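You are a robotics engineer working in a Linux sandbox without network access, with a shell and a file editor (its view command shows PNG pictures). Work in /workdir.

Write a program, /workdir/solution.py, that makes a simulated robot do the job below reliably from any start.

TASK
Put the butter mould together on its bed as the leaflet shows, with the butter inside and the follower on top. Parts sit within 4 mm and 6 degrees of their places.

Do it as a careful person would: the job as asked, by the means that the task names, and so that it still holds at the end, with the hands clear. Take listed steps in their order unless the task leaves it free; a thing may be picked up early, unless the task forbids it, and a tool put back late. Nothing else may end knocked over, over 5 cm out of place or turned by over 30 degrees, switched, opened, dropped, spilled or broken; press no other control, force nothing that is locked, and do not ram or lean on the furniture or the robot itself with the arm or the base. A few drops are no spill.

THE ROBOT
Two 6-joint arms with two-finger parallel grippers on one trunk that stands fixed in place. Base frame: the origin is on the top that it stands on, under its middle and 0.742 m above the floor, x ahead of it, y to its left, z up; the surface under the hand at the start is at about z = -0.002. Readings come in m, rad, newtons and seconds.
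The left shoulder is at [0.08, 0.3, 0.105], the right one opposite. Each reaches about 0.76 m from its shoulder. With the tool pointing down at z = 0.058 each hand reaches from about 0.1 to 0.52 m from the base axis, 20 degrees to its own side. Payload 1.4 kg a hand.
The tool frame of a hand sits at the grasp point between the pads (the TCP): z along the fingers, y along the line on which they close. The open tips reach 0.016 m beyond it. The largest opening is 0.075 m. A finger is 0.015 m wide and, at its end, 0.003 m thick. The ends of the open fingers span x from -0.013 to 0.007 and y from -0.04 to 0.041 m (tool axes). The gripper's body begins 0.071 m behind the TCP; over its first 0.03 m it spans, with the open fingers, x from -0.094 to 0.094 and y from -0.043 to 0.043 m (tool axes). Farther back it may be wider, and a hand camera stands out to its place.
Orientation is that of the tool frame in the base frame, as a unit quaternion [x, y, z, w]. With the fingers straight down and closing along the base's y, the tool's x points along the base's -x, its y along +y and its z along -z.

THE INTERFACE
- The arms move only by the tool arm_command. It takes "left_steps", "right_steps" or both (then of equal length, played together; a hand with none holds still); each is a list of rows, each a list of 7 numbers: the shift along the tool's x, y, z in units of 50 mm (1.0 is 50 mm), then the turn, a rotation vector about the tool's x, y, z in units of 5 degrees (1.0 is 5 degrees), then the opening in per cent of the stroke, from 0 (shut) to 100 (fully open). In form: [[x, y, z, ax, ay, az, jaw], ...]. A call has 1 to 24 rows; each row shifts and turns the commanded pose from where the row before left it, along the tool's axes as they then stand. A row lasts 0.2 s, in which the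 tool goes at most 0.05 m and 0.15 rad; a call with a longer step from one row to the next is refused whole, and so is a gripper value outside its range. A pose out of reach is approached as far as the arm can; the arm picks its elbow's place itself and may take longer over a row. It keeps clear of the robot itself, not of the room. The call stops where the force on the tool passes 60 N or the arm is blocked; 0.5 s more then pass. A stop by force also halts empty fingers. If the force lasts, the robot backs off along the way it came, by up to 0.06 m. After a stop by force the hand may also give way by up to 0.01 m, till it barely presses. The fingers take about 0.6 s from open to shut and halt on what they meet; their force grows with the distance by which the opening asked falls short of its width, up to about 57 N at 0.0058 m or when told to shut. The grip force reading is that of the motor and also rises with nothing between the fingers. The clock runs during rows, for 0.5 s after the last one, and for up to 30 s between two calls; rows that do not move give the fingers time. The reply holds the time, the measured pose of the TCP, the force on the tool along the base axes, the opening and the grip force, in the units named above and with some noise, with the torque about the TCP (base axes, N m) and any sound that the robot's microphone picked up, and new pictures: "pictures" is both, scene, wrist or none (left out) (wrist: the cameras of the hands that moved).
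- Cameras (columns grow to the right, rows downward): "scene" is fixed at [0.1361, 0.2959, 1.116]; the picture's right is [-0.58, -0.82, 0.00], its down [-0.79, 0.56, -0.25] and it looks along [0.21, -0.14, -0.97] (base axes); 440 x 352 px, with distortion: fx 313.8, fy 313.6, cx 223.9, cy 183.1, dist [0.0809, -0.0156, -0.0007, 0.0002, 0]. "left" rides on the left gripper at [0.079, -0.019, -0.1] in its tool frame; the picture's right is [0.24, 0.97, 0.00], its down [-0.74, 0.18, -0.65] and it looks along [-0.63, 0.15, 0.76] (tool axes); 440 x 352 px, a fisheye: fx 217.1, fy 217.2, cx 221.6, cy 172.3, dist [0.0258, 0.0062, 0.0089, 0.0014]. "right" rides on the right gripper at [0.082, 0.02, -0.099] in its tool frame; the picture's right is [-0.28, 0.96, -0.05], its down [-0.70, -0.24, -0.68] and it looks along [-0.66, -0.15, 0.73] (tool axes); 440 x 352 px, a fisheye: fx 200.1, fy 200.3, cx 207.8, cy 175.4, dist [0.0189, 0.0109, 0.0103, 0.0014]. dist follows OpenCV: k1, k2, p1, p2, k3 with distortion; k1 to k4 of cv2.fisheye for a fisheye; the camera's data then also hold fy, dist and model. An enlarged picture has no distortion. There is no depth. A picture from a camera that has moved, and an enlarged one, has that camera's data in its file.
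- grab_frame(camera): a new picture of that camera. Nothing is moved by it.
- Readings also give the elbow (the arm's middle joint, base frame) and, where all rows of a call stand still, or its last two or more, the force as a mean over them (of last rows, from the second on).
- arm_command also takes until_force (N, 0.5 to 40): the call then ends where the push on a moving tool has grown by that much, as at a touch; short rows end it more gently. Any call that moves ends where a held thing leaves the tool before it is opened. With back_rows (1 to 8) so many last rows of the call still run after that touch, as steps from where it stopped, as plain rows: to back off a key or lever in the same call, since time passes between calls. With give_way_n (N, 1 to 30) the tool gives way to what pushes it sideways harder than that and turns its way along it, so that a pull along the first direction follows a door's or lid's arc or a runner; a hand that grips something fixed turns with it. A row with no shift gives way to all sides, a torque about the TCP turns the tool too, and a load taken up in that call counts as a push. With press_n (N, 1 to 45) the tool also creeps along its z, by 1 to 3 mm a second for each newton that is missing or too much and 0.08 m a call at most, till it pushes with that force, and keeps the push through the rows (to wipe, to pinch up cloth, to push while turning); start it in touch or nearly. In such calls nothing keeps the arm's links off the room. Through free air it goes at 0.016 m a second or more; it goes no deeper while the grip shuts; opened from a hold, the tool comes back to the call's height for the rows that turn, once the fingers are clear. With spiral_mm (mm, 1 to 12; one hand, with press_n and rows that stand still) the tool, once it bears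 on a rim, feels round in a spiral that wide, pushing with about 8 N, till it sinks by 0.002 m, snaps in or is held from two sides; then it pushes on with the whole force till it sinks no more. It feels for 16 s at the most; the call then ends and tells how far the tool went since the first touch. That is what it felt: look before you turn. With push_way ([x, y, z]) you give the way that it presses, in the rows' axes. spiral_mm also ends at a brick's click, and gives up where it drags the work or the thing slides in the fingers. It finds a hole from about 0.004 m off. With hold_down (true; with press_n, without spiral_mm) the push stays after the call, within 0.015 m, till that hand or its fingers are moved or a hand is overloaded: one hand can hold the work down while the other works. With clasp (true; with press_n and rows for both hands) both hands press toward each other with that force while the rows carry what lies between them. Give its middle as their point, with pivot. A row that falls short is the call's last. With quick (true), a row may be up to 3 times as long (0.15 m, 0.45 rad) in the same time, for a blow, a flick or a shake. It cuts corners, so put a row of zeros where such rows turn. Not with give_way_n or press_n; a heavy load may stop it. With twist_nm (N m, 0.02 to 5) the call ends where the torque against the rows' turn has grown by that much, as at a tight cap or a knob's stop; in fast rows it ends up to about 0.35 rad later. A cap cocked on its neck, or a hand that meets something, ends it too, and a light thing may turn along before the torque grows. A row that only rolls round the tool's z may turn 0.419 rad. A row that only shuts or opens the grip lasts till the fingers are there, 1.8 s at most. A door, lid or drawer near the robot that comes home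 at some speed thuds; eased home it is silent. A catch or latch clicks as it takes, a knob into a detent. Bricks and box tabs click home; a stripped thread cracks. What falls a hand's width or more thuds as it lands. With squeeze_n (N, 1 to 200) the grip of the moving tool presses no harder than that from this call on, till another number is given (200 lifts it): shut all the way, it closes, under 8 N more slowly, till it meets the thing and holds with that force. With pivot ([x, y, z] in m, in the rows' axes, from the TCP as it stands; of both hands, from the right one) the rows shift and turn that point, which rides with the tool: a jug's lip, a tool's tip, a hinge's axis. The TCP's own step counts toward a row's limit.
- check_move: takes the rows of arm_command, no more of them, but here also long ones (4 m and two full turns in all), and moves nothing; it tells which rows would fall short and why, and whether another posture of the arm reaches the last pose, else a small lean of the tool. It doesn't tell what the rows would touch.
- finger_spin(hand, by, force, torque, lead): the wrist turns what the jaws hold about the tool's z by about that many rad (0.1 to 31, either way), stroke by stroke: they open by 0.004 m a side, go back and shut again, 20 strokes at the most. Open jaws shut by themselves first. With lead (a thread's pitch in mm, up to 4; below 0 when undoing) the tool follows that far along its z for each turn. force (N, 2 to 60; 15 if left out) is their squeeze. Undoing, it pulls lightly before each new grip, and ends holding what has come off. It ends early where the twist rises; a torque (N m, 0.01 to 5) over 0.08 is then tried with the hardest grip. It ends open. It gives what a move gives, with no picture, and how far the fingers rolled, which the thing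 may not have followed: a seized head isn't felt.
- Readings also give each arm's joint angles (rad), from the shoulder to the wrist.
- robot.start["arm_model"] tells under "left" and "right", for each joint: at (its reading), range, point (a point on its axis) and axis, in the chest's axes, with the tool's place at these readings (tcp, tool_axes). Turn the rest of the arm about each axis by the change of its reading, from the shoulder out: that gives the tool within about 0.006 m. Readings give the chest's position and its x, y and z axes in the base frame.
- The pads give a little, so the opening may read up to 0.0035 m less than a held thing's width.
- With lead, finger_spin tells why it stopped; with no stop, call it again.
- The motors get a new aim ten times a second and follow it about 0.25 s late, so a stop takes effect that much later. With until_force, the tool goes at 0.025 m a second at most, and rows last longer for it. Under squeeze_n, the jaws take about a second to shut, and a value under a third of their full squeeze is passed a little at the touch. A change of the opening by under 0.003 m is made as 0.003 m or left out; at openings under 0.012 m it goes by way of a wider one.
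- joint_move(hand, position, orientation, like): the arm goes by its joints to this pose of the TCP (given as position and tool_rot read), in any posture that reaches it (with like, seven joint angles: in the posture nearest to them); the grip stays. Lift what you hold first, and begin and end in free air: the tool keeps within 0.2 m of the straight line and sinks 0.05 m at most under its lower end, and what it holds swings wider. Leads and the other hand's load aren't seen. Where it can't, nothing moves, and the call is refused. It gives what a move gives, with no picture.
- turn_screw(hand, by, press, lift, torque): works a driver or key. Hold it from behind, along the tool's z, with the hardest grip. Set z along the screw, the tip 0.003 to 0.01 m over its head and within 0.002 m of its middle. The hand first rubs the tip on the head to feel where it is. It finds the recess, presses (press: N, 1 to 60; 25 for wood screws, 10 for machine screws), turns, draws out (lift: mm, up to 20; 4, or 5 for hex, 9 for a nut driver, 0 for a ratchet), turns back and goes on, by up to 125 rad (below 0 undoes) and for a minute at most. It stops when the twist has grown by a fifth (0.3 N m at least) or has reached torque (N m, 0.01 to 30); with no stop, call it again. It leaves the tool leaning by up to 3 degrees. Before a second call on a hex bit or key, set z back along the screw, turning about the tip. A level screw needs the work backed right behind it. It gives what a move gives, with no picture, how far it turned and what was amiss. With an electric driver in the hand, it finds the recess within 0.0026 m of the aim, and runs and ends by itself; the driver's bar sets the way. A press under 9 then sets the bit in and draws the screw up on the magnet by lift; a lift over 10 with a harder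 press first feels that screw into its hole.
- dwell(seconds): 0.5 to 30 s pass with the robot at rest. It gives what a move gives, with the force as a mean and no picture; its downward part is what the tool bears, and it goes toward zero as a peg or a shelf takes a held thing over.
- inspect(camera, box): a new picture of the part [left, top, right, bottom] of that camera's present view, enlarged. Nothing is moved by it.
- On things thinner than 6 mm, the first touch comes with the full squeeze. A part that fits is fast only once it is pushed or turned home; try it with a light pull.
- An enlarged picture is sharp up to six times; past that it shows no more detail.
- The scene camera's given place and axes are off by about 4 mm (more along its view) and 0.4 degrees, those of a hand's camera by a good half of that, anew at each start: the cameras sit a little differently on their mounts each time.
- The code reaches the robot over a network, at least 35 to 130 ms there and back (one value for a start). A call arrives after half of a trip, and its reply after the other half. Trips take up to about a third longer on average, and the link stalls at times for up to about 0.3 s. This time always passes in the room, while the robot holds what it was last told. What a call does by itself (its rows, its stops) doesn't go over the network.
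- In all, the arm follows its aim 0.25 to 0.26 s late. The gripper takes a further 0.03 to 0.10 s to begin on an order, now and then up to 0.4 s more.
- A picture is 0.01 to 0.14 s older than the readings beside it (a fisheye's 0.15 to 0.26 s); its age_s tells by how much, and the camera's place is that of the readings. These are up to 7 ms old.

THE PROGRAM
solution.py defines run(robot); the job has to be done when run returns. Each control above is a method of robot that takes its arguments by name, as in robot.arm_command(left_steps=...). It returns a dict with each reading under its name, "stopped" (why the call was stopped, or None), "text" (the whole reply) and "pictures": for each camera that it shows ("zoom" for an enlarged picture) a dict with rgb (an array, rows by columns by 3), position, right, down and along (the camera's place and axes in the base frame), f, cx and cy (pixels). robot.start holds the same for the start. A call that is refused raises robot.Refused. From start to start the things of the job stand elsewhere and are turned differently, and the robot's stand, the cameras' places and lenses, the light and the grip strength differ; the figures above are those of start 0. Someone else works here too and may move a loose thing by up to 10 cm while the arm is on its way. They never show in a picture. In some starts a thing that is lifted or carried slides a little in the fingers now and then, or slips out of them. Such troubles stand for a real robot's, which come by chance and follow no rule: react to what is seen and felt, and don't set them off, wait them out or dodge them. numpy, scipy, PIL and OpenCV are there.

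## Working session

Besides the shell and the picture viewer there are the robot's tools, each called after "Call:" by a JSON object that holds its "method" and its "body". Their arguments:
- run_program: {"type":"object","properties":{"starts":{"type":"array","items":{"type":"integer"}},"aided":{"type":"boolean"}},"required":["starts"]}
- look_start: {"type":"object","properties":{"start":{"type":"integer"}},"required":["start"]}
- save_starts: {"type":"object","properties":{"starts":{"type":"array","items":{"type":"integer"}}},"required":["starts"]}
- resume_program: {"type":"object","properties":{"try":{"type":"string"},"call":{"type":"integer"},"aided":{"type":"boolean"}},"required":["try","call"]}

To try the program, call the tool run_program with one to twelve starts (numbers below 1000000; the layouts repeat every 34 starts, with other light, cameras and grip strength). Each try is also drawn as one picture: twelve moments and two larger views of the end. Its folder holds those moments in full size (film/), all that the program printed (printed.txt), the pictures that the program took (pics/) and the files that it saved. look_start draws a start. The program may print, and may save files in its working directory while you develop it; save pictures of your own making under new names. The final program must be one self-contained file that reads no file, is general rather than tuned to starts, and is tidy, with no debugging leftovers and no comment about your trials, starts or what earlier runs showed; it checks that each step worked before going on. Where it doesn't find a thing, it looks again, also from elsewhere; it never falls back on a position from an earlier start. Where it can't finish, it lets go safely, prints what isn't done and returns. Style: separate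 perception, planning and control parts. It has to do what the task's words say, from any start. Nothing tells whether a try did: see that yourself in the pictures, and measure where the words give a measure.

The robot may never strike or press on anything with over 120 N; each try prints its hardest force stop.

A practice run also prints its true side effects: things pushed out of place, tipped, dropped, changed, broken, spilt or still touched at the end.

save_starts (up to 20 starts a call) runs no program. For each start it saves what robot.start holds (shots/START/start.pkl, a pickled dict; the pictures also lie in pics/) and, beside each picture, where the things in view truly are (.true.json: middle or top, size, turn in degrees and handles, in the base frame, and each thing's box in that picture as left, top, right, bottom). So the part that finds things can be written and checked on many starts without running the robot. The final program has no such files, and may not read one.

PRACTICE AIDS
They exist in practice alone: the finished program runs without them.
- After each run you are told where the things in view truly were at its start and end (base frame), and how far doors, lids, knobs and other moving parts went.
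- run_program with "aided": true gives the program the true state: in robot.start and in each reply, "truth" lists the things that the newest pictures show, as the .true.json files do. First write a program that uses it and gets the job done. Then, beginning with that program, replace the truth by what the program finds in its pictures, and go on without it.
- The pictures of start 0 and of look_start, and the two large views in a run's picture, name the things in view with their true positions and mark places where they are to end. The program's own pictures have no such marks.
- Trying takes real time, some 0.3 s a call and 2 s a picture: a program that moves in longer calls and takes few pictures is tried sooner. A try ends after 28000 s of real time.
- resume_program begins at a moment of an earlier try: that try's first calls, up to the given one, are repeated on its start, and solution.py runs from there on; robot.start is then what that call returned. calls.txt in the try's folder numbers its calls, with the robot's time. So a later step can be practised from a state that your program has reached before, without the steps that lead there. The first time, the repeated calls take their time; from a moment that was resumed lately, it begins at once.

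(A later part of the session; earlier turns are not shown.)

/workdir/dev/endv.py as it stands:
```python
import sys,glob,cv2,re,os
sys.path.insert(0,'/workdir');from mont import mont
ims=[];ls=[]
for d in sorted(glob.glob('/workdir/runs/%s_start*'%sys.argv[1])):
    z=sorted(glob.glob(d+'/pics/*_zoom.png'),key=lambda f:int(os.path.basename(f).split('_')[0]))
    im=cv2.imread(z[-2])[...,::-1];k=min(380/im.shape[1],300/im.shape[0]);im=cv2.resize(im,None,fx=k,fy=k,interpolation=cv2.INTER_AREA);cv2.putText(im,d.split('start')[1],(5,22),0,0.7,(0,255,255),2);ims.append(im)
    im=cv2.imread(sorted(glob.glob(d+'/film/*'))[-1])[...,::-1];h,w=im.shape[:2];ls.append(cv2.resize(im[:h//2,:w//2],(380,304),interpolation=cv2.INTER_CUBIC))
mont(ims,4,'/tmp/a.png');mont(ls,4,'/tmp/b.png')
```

Call:
{"method": "run_program", "body": {"starts": [623,624,625,626,627,628,629,630,631,632], "aided": false}}

```text
start 623: the program ran to its end; ended at 1086 s after 969 calls; force stops 0; side effects: none; picture: runs/073_start623/film.png
truly, at the start (base frame, m): long mould side middle [0.521, 0.177, 0.032], turned -128.0 degrees; short mould end middle [0.505, 0.259, 0.028], turned 52.0 degrees; tie bar middle [0.352, -0.094, 0.006], turned -118.0 degrees; brass pin middle [0.168, 0.279, 0.001], turned 116.0 degrees; long mould side middle [0.56, 0.147, 0.032], turned -128.0 degrees; short mould end middle [0.438, 0.171, 0.028], turned 52.0 degrees; tie bar middle [0.387, 0.029, 0.006], turned 32.0 degrees; brass pin middle [0.281, 0.107, 0.001], turned 67.0 degrees; butter pat middle [0.322, 0.521, 0.017], turned 50.0 degrees; knobbed follower middle [0.585, 0.494, 0.025], turned -177.0 degrees; buttermilk jug middle [0.408, -0.434, 0.099], turned 22.0 degrees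; board holder middle [0.516, 0.181, 0.003], turned -128.0 degrees; marble slab middle [0.496, 0.438, -0.002], turned -90.0 degrees; butter mould leaflet middle [0.822, 0.452, 0.136], turned -117.0 degrees
truly, at the end (base frame, m): long mould side middle [0.317, 0.281, 0.041], turned -121.0 degrees; short mould end middle [0.319, 0.212, 0.045], turned -31.0 degrees; tie bar middle [0.39, 0.332, 0.05], turned -121.0 degrees; brass pin middle [0.438, 0.303, 0.036], turned 17.0 degrees; long mould side middle [0.38, 0.243, 0.041], turned 59.0 degrees; short mould end middle [0.379, 0.311, 0.045], turned -31.0 degrees; tie bar middle [0.307, 0.191, 0.05], turned -120.0 degrees; brass pin middle [0.354, 0.163, 0.036], turned 68.0 degrees; butter pat middle [0.347, 0.264, 0.039], turned 59.0 degrees; knobbed follower middle [0.349, 0.261, 0.089], turned -121.0 degrees; buttermilk jug middle [0.408, -0.434, 0.099], turned 22.0 degrees; marble slab middle [0.496, 0.438, -0.002], turned -90.0 degrees; board holder middle [0.516, 0.181, 0.003], turned -128.0 degrees; pin holder middle [0.182, 0.119, 0.016], turned -88.0 degrees
The mould is put together.

start 624: the program ran to its end; ended at 950 s after 854 calls; force stops 0; side effects: none; picture: runs/073_start624/film.png
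truly, at the start (base frame, m): long mould side middle [0.469, -0.097, 0.03], turned -150.0 degrees; short mould end middle [0.485, -0.019, 0.026], turned 30.0 degrees; tie bar middle [0.205, -0.055, 0.006], turned -128.0 degrees; brass pin middle [0.056, -0.121, 0.001], turned -128.0 degrees; long mould side middle [0.493, -0.138, 0.03], turned -150.0 degrees; short mould end middle [0.394, -0.072, 0.026], turned 30.0 degrees; tie bar middle [0.318, -0.207, 0.006], turned -139.0 degrees; brass pin middle [0.284, -0.034, 0.001], turned -110.0 degrees; butter pat middle [0.266, 0.264, 0.016], turned 35.0 degrees; knobbed follower middle [0.591, 0.257, 0.024], turned -160.0 degrees; board holder middle [0.466, -0.092, 0.003], turned -150.0 degrees; buttermilk jug middle [0.18, -0.482, 0.099], turned 81.0 degrees; marble slab middle [0.649, 0.183, -0.002], turned -123.0 degrees; pin holder middle [0.129, 0.033, 0.009], turned -140.0 degrees
truly, at the end (base frame, m): long mould side middle [0.318, 0.157, 0.039], turned -140.0 degrees; short mould end middle [0.383, 0.165, 0.043], turned -50.0 degrees; tie bar middle [0.4, 0.179, 0.047], turned -141.0 degrees; brass pin middle [0.434, 0.138, 0.034], turned -62.0 degrees; long mould side middle [0.363, 0.103, 0.039], turned 40.0 degrees; short mould end middle [0.298, 0.094, 0.043], turned 130.0 degrees; tie bar middle [0.28, 0.079, 0.047], turned -140.0 degrees; brass pin middle [0.314, 0.038, 0.034], turned -164.0 degrees; knobbed follower middle [0.339, 0.129, 0.084], turned -140.0 degrees; board holder middle [0.466, -0.092, 0.003], turned -150.0 degrees; buttermilk jug middle [0.18, -0.482, 0.099], turned 81.0 degrees; pin holder middle [0.129, 0.033, 0.009], turned -140.0 degrees
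The mould is put together.

start 625: the program ran to its end; ended at 1225 s after 993 calls; force stops 0; side effects: none; picture: runs/073_start625/film.png
truly, at the start (base frame, m): long mould side middle [0.523, 0.079, 0.038], turned -131.0 degrees; short mould end middle [0.513, 0.164, 0.034], turned 48.0 degrees; tie bar middle [0.355, -0.011, 0.012], turned -120.0 degrees; brass pin middle [0.193, 0.205, 0.006], turned 23.0 degrees; long mould side middle [0.562, 0.045, 0.038], turned -132.0 degrees; short mould end middle [0.438, 0.079, 0.034], turned 48.0 degrees; tie bar middle [0.241, -0.149, 0.012], turned -127.0 degrees; brass pin middle [0.104, 0.199, 0.006], turned 161.0 degrees; butter pat middle [0.563, 0.351, 0.031], turned -107.0 degrees; knobbed follower middle [0.278, 0.404, 0.027], turned 156.0 degrees; buttermilk jug middle [0.392, -0.43, 0.104], turned 42.0 degrees; marble slab middle [0.56, 0.337, 0.003], turned -112.0 degrees; board holder middle [0.519, 0.083, 0.009], turned -132.0 degrees; pin holder middle [0.153, 0.093, 0.016], turned -105.0 degrees; butter mould leaflet middle [0.827, 0.383, 0.13], turned -128.0 degrees
truly, at the end (base frame, m): long mould side middle [0.334, 0.237, 0.048], turned -126.0 degrees; short mould end middle [0.4, 0.263, 0.052], turned -36.0 degrees; tie bar middle [0.415, 0.283, 0.057], turned -125.0 degrees; brass pin middle [0.364, 0.113, 0.043], turned -143.0 degrees; long mould side middle [0.396, 0.193, 0.048], turned 54.0 degrees; short mould end middle [0.33, 0.166, 0.052], turned -36.0 degrees; tie bar middle [0.316, 0.146, 0.057], turned -125.0 degrees; brass pin middle [0.462, 0.25, 0.043], turned -6.0 degrees; knobbed follower middle [0.365, 0.214, 0.097], turned 54.0 degrees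; buttermilk jug middle [0.392, -0.43, 0.104], turned 42.0 degrees; marble slab middle [0.56, 0.337, 0.003], turned -112.0 degrees
The mould is put together.

start 626: the program ran to its end; ended at 1108 s after 1091 calls; force stops 0; side effects: none; picture: runs/073_start626/film.png
truly, at the start (base frame, m): long mould side middle [0.473, 0.101, 0.036], turned -140.0 degrees; short mould end middle [0.476, 0.19, 0.032], turned -138.0 degrees; tie bar middle [0.504, -0.045, 0.008], turned -61.0 degrees; brass pin middle [0.158, 0.034, 0.003], turned -36.0 degrees; long mould side middle [0.507, 0.06, 0.036], turned -140.0 degrees; short mould end middle [0.385, 0.115, 0.032], turned 40.0 degrees; tie bar middle [0.291, -0.05, 0.008], turned -23.0 degrees; butter pat middle [0.279, 0.383, 0.02], turned 41.0 degrees; knobbed follower middle [0.328, 0.525, 0.024], turned -9.0 degrees; board holder middle [0.469, 0.106, 0.005], turned -140.0 degrees; marble slab middle [0.612, 0.378, -0.001], turned -132.0 degrees; pin holder middle [0.177, 0.15, 0.012], turned -141.0 degrees; buttermilk jug middle [0.18, -0.42, 0.1], turned 29.0 degrees; butter mould leaflet middle [0.791, 0.272, 0.118], turned -143.0 degrees
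truly, at the end (base frame, m): long mould side middle [0.329, 0.274, 0.045], turned -138.0 degrees; short mould end middle [0.308, 0.203, 0.05], turned 132.0 degrees; tie bar middle [0.29, 0.186, 0.055], turned -138.0 degrees; brass pin middle [0.33, 0.142, 0.04], turned -4.0 degrees; long mould side middle [0.382, 0.215, 0.045], turned 42.0 degrees; short mould end middle [0.4, 0.286, 0.05], turned -48.0 degrees; tie bar middle [0.419, 0.304, 0.055], turned -137.0 degrees; brass pin middle [0.46, 0.26, 0.04], turned 145.0 degrees; butter pat middle [0.352, 0.243, 0.043], turned 40.0 degrees; knobbed follower middle [0.355, 0.243, 0.096], turned 42.0 degrees; buttermilk jug middle [0.18, -0.42, 0.1], turned 29.0 degrees; pin holder middle [0.177, 0.15, 0.012], turned -141.0 degrees; marble slab middle [0.612, 0.378, -0.001], turned -132.0 degrees
The mould is put together.

start 627: the program ran to its end; ended at 953 s after 891 calls; force stops 0; side effects: none; picture: runs/073_start627/film.png
truly, at the start (base frame, m): long mould side middle [0.323, -0.19, 0.03], turned 166.0 degrees; short mould end middle [0.386, -0.147, 0.026], turned -14.0 degrees; tie bar middle [0.269, 0.26, 0.006], turned -43.0 degrees; brass pin middle [0.206, -0.003, 0.001], turned -173.0 degrees; long mould side middle [0.311, -0.235, 0.03], turned 166.0 degrees; short mould end middle [0.287, -0.121, 0.026], turned -14.0 degrees; tie bar middle [0.144, -0.12, 0.006], turned -118.0 degrees; brass pin middle [0.328, 0.148, 0.001], turned 74.0 degrees; butter pat middle [0.405, 0.251, 0.016], turned -48.0 degrees; knobbed follower middle [0.541, 0.227, 0.019], turned -80.0 degrees; board holder middle [0.324, -0.184, 0.003], turned 166.0 degrees; butter mould leaflet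 middle [0.735, -0.262, 0.123], turned -172.0 degrees; marble slab middle [0.601, -0.04, -0.002], turned -129.0 degrees; pin holder middle [0.1, 0.12, 0.01], turned -167.0 degrees
truly, at the end (base frame, m): long mould side middle [0.344, 0.096, 0.038], turned 178.0 degrees; short mould end middle [0.288, 0.064, 0.042], turned 88.0 degrees; tie bar middle [0.266, 0.066, 0.047], turned 178.0 degrees; brass pin middle [0.416, 0.008, 0.034], turned 80.0 degrees; long mould side middle [0.341, 0.027, 0.038], turned -2.0 degrees; short mould end middle [0.396, 0.06, 0.042], turned -92.0 degrees; tie bar middle [0.418, 0.059, 0.047], turned 178.0 degrees; brass pin middle [0.263, 0.015, 0.034], turned 178.0 degrees; butter pat middle [0.34, 0.062, 0.036], turned -4.0 degrees; knobbed follower middle [0.343, 0.062, 0.082], turned 178.0 degrees; board holder middle [0.324, -0.185, 0.003], turned 166.0 degrees; marble slab middle [0.601, -0.04, -0.002], turned -129.0 degrees; pin holder middle [0.1, 0.12, 0.01], turned -167.0 degrees; butter mould leaflet middle [0.735, -0.262, 0.123], turned -172.0 degrees
The mould is put together.

start 628: the program ran to its end; ended at 1070 s after 1023 calls; force stops 0; side effects: none; picture: runs/073_start628/film.png
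truly, at the start (base frame, m): long mould side middle [0.488, -0.096, 0.034], turned -97.0 degrees; short mould end middle [0.434, -0.035, 0.03], turned 83.0 degrees; tie bar middle [0.362, -0.258, 0.009], turned -92.0 degrees; brass pin middle [0.269, 0.107, 0.004], turned 20.0 degrees; long mould side middle [0.536, -0.101, 0.034], turned -97.0 degrees; short mould end middle [0.421, -0.142, 0.03], turned 83.0 degrees; tie bar middle [0.412, -0.411, 0.009], turned 155.0 degrees; brass pin middle [0.295, -0.344, 0.004], turned -161.0 degrees; butter pat middle [0.469, 0.166, 0.027], turned 116.0 degrees; knobbed follower middle [0.143, 0.144, 0.023], turned -153.0 degrees; pin holder middle [0.23, -0.245, 0.012], turned -122.0 degrees; marble slab middle [0.442, 0.118, 0.001], turned -122.0 degrees; board holder middle [0.482, -0.095, 0.006], turned -97.0 degrees; butter mould leaflet middle [0.664, 0.254, 0.123], turned -97.0 degrees; buttermilk jug middle [0.604, -0.639, 0.102], turned 103.0 degrees
truly, at the end (base frame, m): long mould side middle [0.264, -0.066, 0.043], turned -99.0 degrees; short mould end middle [0.308, -0.016, 0.047], turned -9.0 degrees; tie bar middle [0.288, -0.151, 0.052], turned -99.0 degrees; brass pin middle [0.342, -0.159, 0.038], turned 100.0 degrees; long mould side middle [0.336, -0.078, 0.043], turned 81.0 degrees; short mould end middle [0.291, -0.129, 0.047], turned -9.0 degrees; tie bar middle [0.312, 0.008, 0.052], turned -99.0 degrees; brass pin middle [0.366, -0.001, 0.038], turned 114.0 degrees; butter pat middle [0.301, -0.073, 0.041], turned 81.0 degrees; knobbed follower middle [0.301, -0.072, 0.089], turned 81.0 degrees; pin holder middle [0.23, -0.245, 0.012], turned -122.0 degrees; board holder middle [0.482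, -0.095, 0.006], turned -96.0 degrees; marble slab middle [0.442, 0.118, 0.001], turned -122.0 degrees; butter mould leaflet middle [0.664, 0.254, 0.123], turned -97.0 degrees
The mould is put together.

start 629: the program ran to its end; ended at 964 s after 914 calls; force stops 0; side effects: none; picture: runs/073_start629/film.png
truly, at the start (base frame, m): long mould side middle [0.371, -0.112, 0.038], turned -169.0 degrees; short mould end middle [0.415, -0.037, 0.034], turned 11.0 degrees; tie bar middle [0.144, -0.185, 0.01], turned -143.0 degrees; brass pin middle [0.232, 0.243, 0.005], turned -121.0 degrees; long mould side middle [0.381, -0.164, 0.038], turned -169.0 degrees; short mould end middle [0.301, -0.059, 0.034], turned 11.0 degrees; tie bar middle [0.467, -0.264, 0.01], turned 146.0 degrees; brass pin middle [0.32, 0.227, 0.005], turned 154.0 degrees; butter pat middle [0.42, 0.265, 0.022], turned -132.0 degrees; knobbed follower middle [0.569, 0.213, 0.026], turned 80.0 degrees; board holder middle [0.37, -0.106, 0.007], turned -169.0 degrees; pin holder middle [0.111, 0.114, 0.021], turned -128.0 degrees; butter mould leaflet middle [0.758, -0.193, 0.123], turned -167.0 degrees; marble slab middle [0.652, 0.04, 0.002], turned 155.0 degrees
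truly, at the end (base frame, m): long mould side middle [0.327, 0.103, 0.047], turned -168.0 degrees; short mould end middle [0.395, 0.077, 0.052], turned -78.0 degrees; tie bar middle [0.25, 0.047, 0.057], turned -168.0 degrees; brass pin middle [0.433, 0.027, 0.042], turned -179.0 degrees; long mould side middle [0.343, 0.027, 0.047], turned 12.0 degrees; short mould end middle [0.275, 0.052, 0.052], turned 102.0 degrees; tie bar middle [0.42, 0.084, 0.057], turned -168.0 degrees; brass pin middle [0.262, -0.011, 0.042], turned 29.0 degrees; knobbed follower middle [0.335, 0.066, 0.097], turned 12.0 degrees; board holder middle [0.37, -0.108, 0.007], turned -169.0 degrees; pin holder middle [0.111, 0.114, 0.021], turned -128.0 degrees
The mould is put together.

start 630: the program ran to its end; ended at 1000 s after 918 calls; force stops 0; side effects: none; picture: runs/073_start630/film.png
truly, at the start (base frame, m): long mould side middle [0.474, 0.083, 0.029], turned -120.0 degrees; short mould end middle [0.448, 0.163, 0.025], turned 60.0 degrees; tie bar middle [0.33, -0.103, 0.002], turned -116.0 degrees; brass pin middle [0.181, -0.048, -0.003], turned -25.0 degrees; long mould side middle [0.517, 0.057, 0.029], turned -120.0 degrees; short mould end middle [0.391, 0.067, 0.025], turned 60.0 degrees; tie bar middle [0.232, -0.198, 0.002], turned 89.0 degrees; brass pin middle [0.35, -0.031, -0.003], turned 57.0 degrees; butter pat middle [0.559, 0.252, 0.014], turned -130.0 degrees; knobbed follower middle [0.381, 0.382, 0.017], turned 40.0 degrees; marble slab middle [0.506, 0.338, -0.006], turned -131.0 degrees; buttermilk jug middle [0.303, -0.463, 0.095], turned 68.0 degrees; board holder middle [0.468, 0.086, -0.001], turned -120.0 degrees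; pin holder middle [0.14, 0.041, 0.006], turned -102.0 degrees; butter mould leaflet middle [0.798, 0.287, 0.124], turned -117.0 degrees
truly, at the end (base frame, m): long mould side middle [0.282, 0.184, 0.038], turned -123.0 degrees; short mould end middle [0.346, 0.212, 0.042], turned -33.0 degrees; tie bar middle [0.358, 0.234, 0.047], turned -123.0 degrees; brass pin middle [0.315, 0.063, 0.033], turned -89.0 degrees; long mould side middle [0.346, 0.143, 0.038], turned 57.0 degrees; short mould end middle [0.283, 0.113, 0.042], turned 147.0 degrees; tie bar middle [0.268, 0.094, 0.047], turned -123.0 degrees; brass pin middle [0.406, 0.204, 0.033], turned 166.0 degrees; knobbed follower middle [0.314, 0.164, 0.086], turned 57.0 degrees; buttermilk jug middle [0.303, -0.463, 0.095], turned 68.0 degrees; marble slab middle [0.506, 0.338, -0.006], turned -131.0 degrees; pin holder middle [0.14, 0.041, 0.006], turned -102.0 degrees; board holder middle [0.468, 0.085, -0.001], turned -121.0 degrees
The mould is put together.

start 631: the program ran to its end; ended at 974 s after 920 calls; force stops 0; side effects: none; picture: runs/073_start631/film.png
truly, at the start (base frame, m): long mould side middle [0.576, 0.252, 0.028], turned -116.0 degrees; short mould end middle [0.547, 0.323, 0.024], turned 64.0 degrees; tie bar middle [0.245, 0.0, 0.004], turned -120.0 degrees; brass pin middle [0.222, 0.311, -0.001], turned -72.0 degrees; long mould side middle [0.618, 0.232, 0.028], turned -116.0 degrees; short mould end middle [0.502, 0.232, 0.024], turned 64.0 degrees; tie bar middle [0.253, -0.145, 0.004], turned -77.0 degrees; brass pin middle [0.143, 0.35, -0.001], turned 78.0 degrees; butter pat middle [0.481, 0.014, 0.022], turned 48.0 degrees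; knobbed follower middle [0.366, 0.412, 0.017], turned -23.0 degrees; board holder middle [0.571, 0.255, 0.001], turned -116.0 degrees; buttermilk jug middle [0.231, -0.421, 0.098], turned 62.0 degrees; marble slab middle [0.448, 0.044, -0.004], turned -158.0 degrees; pin holder middle [0.147, 0.06, 0.007], turned -125.0 degrees; butter mould leaflet middle [0.829, 0.22, 0.134], turned -127.0 degrees
truly, at the end (base frame, m): long mould side middle [0.29, 0.205, 0.036], turned -133.0 degrees; short mould end middle [0.351, 0.222, 0.04], turned -43.0 degrees; tie bar middle [0.366, 0.237, 0.044], turned -133.0 degrees; brass pin middle [0.301, 0.092, 0.031], turned 59.0 degrees; long mould side middle [0.34, 0.159, 0.036], turned 47.0 degrees; short mould end middle [0.278, 0.143, 0.04], turned -43.0 degrees; tie bar middle [0.263, 0.127, 0.044], turned -133.0 degrees; brass pin middle [0.404, 0.202, 0.031], turned 61.0 degrees; knobbed follower middle [0.314, 0.183, 0.08], turned 47.0 degrees; buttermilk jug middle [0.231, -0.421, 0.098], turned 62.0 degrees; board holder middle [0.565, 0.257, 0.001], turned -116.0 degrees; marble slab middle [0.454, 0.045, -0.003], turned -160.0 degrees; pin holder middle [0.147, 0.06, 0.007], turned -125.0 degrees
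The mould is put together.

start 632: the program ran to its end; ended at 1026 s after 923 calls; force stops 0; side effects: none; picture: runs/073_start632/film.png
truly, at the start (base frame, m): long mould side middle [0.516, -0.093, 0.035], turned -85.0 degrees; short mould end middle [0.449, -0.042, 0.031], turned 96.0 degrees; tie bar middle [0.357, -0.274, 0.008], turned -95.0 degrees; brass pin middle [0.109, -0.035, 0.003], turned 9.0 degrees; long mould side middle [0.567, -0.089, 0.035], turned -85.0 degrees; short mould end middle [0.458, -0.154, 0.031], turned 95.0 degrees; tie bar middle [0.556, -0.31, 0.008], turned -101.0 degrees; brass pin middle [0.139, -0.162, 0.003], turned -76.0 degrees; butter pat middle [0.411, 0.145, 0.028], turned 64.0 degrees; knobbed follower middle [0.247, 0.182, 0.023], turned -69.0 degrees; marble slab middle [0.425, 0.18, 0.0], turned -108.0 degrees; pin holder middle [0.191, -0.267, 0.018], turned -119.0 degrees; butter mould leaflet middle [0.65, 0.266, 0.128], turned -104.0 degrees; board holder middle [0.51, -0.093, 0.005], turned -85.0 degrees; buttermilk jug middle [0.577, -0.635, 0.101], turned 96.0 degrees
truly, at the end (base frame, m): long mould side middle [0.25, -0.084, 0.044], turned -92.0 degrees; short mould end middle [0.286, -0.145, 0.048], turned -2.0 degrees; tie bar middle [0.283, -0.168, 0.053], turned -93.0 degrees; brass pin middle [0.347, -0.004, 0.039], turned -22.0 degrees; long mould side middle [0.325, -0.087, 0.044], turned 88.0 degrees; short mould end middle [0.291, -0.026, 0.048], turned -3.0 degrees; tie bar middle [0.29, -0.002, 0.053], turned -92.0 degrees; brass pin middle [0.34, -0.171, 0.039], turned -55.0 degrees; butter pat middle [0.29, -0.083, 0.042], turned -92.0 degrees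; knobbed follower middle [0.287, -0.086, 0.092], turned -92.0 degrees; pin holder middle [0.191, -0.267, 0.018], turned -119.0 degrees; board holder middle [0.51, -0.093, 0.005], turned -85.0 degrees; marble slab middle [0.425, 0.18, 0.0], turned -108.0 degrees; butter mould leaflet middle [0.65, 0.266, 0.128], turned -104.0 degrees
The mould is put together.
```

```bash
cd /workdir && cmp solution.py /tmp/final_069.py && echo same && wc -l solution.py && ls runs | tail -12 && cat dev/chk.py && ls runs/073*/ | head -30
```

```text
same
3282 solution.py
071_start525
072_start525
073_start623
073_start624
073_start625
073_start626
073_start627
073_start628
073_start629
073_start630
073_start631
073_start632
# stdin rows: start, then x y z yaw (mm, deg) of side side end end bar bar pin pin follower [butter]
import sys,numpy as np,itertools
M=np.array([(0,-37,25),(0,37,25),(-58,0,29),(58,0,29),(-82,0,33.6),(82,0,33.6),(-82,55,19.6),(82,55,19.6),(0,0,72.5),(0,0,23)])
N='side side end end bar bar pin pin fol butter'.split()
for l in sys.stdin:
    v=l.replace(',',' ').split()
    if not v: continue
    P=np.array(v[1:],float).reshape(-1,4);best=None
    for sw in itertools.product((0,1),repeat=4):
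        Q=P[[2*i+(k^s) for i,s in enumerate(sw) for k in (0,1)]+list(range(8,len(P)))]
        m=M[:len(P),0]+1j*M[:len(P),1];q=Q[:,0]+1j*Q[:,1]
        a,b=np.linalg.lstsq(np.c_[m,np.ones(len(m))][:8],q[:8],rcond=None)[0]
        dz=Q[:,2]-abs(a)*M[:len(P),2];dz-=dz[:2].mean();e=np.hypot(abs(q-a*m-b),dz)
        if best is None or e.sum()<best[0].sum(): best=e,(Q[:,3]-np.degrees(np.angle(a))+45)%90-45,dz
    e,y,dz=best;y[6:8]=0
    print(v[0],'worst %.1f mm (%s), %.1f deg; follower height %+.1f'%(e[:9].max(),N[e[:9].argmax()],abs(y).max(),dz[8]),'butter %.1f'%e[9] if len(e)>9 else '')
runs/073_start623/:
calls.txt
film
film.png
pics
printed.txt
solution.py

runs/073_start624/:
calls.txt
film
film.png
pics
printed.txt
solution.py

runs/073_start625/:
calls.txt
film
film.png
pics
printed.txt
solution.py

runs/073_start626/:
calls.txt
film
film.png
pics
printed.txt
```

```bash
cd /workdir && python dev/endv.py 073; ls -la /tmp/a.png; df -h /workdir | tail -1
```

```text
-rw-r--r-- 1 agent agent 1182271 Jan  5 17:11 /tmp/a.png
/dev/vda        252G   52G   30G  64% /
```

View /tmp/a.png

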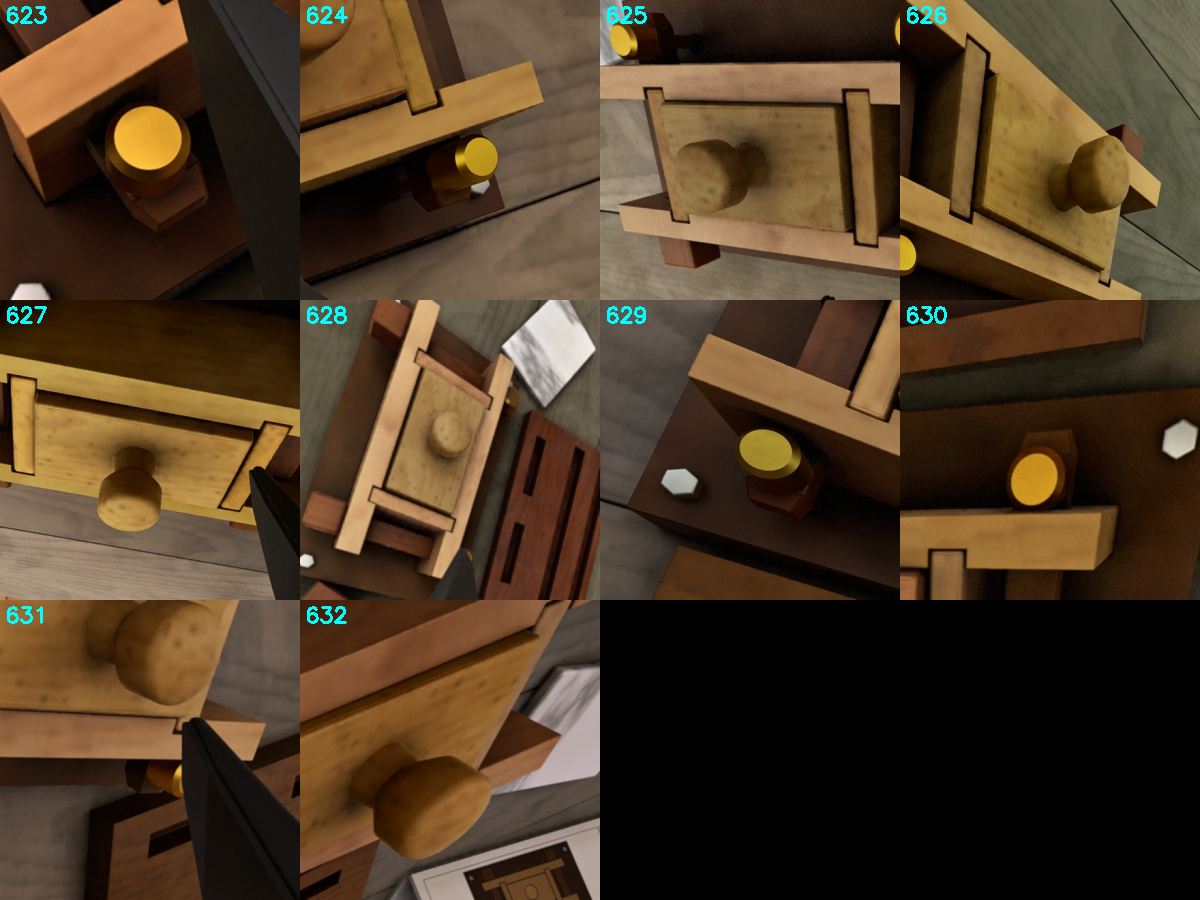

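```bash
cd /workdir && for d in runs/073*; do echo "== $d"; cat $d/printed.txt | head -20; wc -l $d/calls.txt; done; cat dev/endv.py; ls runs/073_start623/film; tail -5 runs/073_start623/calls.txt
```

```text
== runs/073_start623
The mould is put together.
969 runs/073_start623/calls.txt
== runs/073_start624
The mould is put together.
854 runs/073_start624/calls.txt
== runs/073_start625
The mould is put together.
993 runs/073_start625/calls.txt
== runs/073_start626
The mould is put together.
1091 runs/073_start626/calls.txt
== runs/073_start627
The mould is put together.
891 runs/073_start627/calls.txt
== runs/073_start628
The mould is put together.
1023 runs/073_start628/calls.txt
== runs/073_start629
The mould is put together.
914 runs/073_start629/calls.txt
== runs/073_start630
The mould is put together.
918 runs/073_start630/calls.txt
== runs/073_start631
The mould is put together.
920 runs/073_start631/calls.txt
== runs/073_start632
The mould is put together.
923 runs/073_start632/calls.txt
import sys,glob,cv2,re,os
sys.path.insert(0,'/workdir');from mont import mont
ims=[];ls=[]
for d in sorted(glob.glob('/workdir/runs/%s_start*'%sys.argv[1])):
    z=sorted(glob.glob(d+'/pics/*_zoom.png'),key=lambda f:int(os.path.basename(f).split('_')[0]))
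    im=cv2.imread(z[-2])[...,::-1];k=min(380/im.shape[1],300/im.shape[0]);im=cv2.resize(im,None,fx=k,fy=k,interpolation=cv2.INTER_AREA);cv2.putText(im,d.split('start')[1],(5,22),0,0.7,(0,255,255),2);ims.append(im)
    im=cv2.imread(sorted(glob.glob(d+'/film/*'))[-1])[...,::-1];h,w=im.shape[:2];ls.append(cv2.resize(im[:h//2,:w//2],(380,304),interpolation=cv2.INTER_CUBIC))
mont(ims,4,'/tmp/a.png');mont(ls,4,'/tmp/b.png')
00_0s.png
01_69s.png
02_95s.png
03_138s.png
04_195s.png
05_280s.png
06_353s.png
07_489s.png
08_677s.png
09_875s.png
10_973s.png
11_1086s.png
965 1073.3 s arm_command
966 1078.2 s arm_command
967 1082.9 s arm_command
968 1084.5 s arm_command
969 1086.1 s arm_command
```

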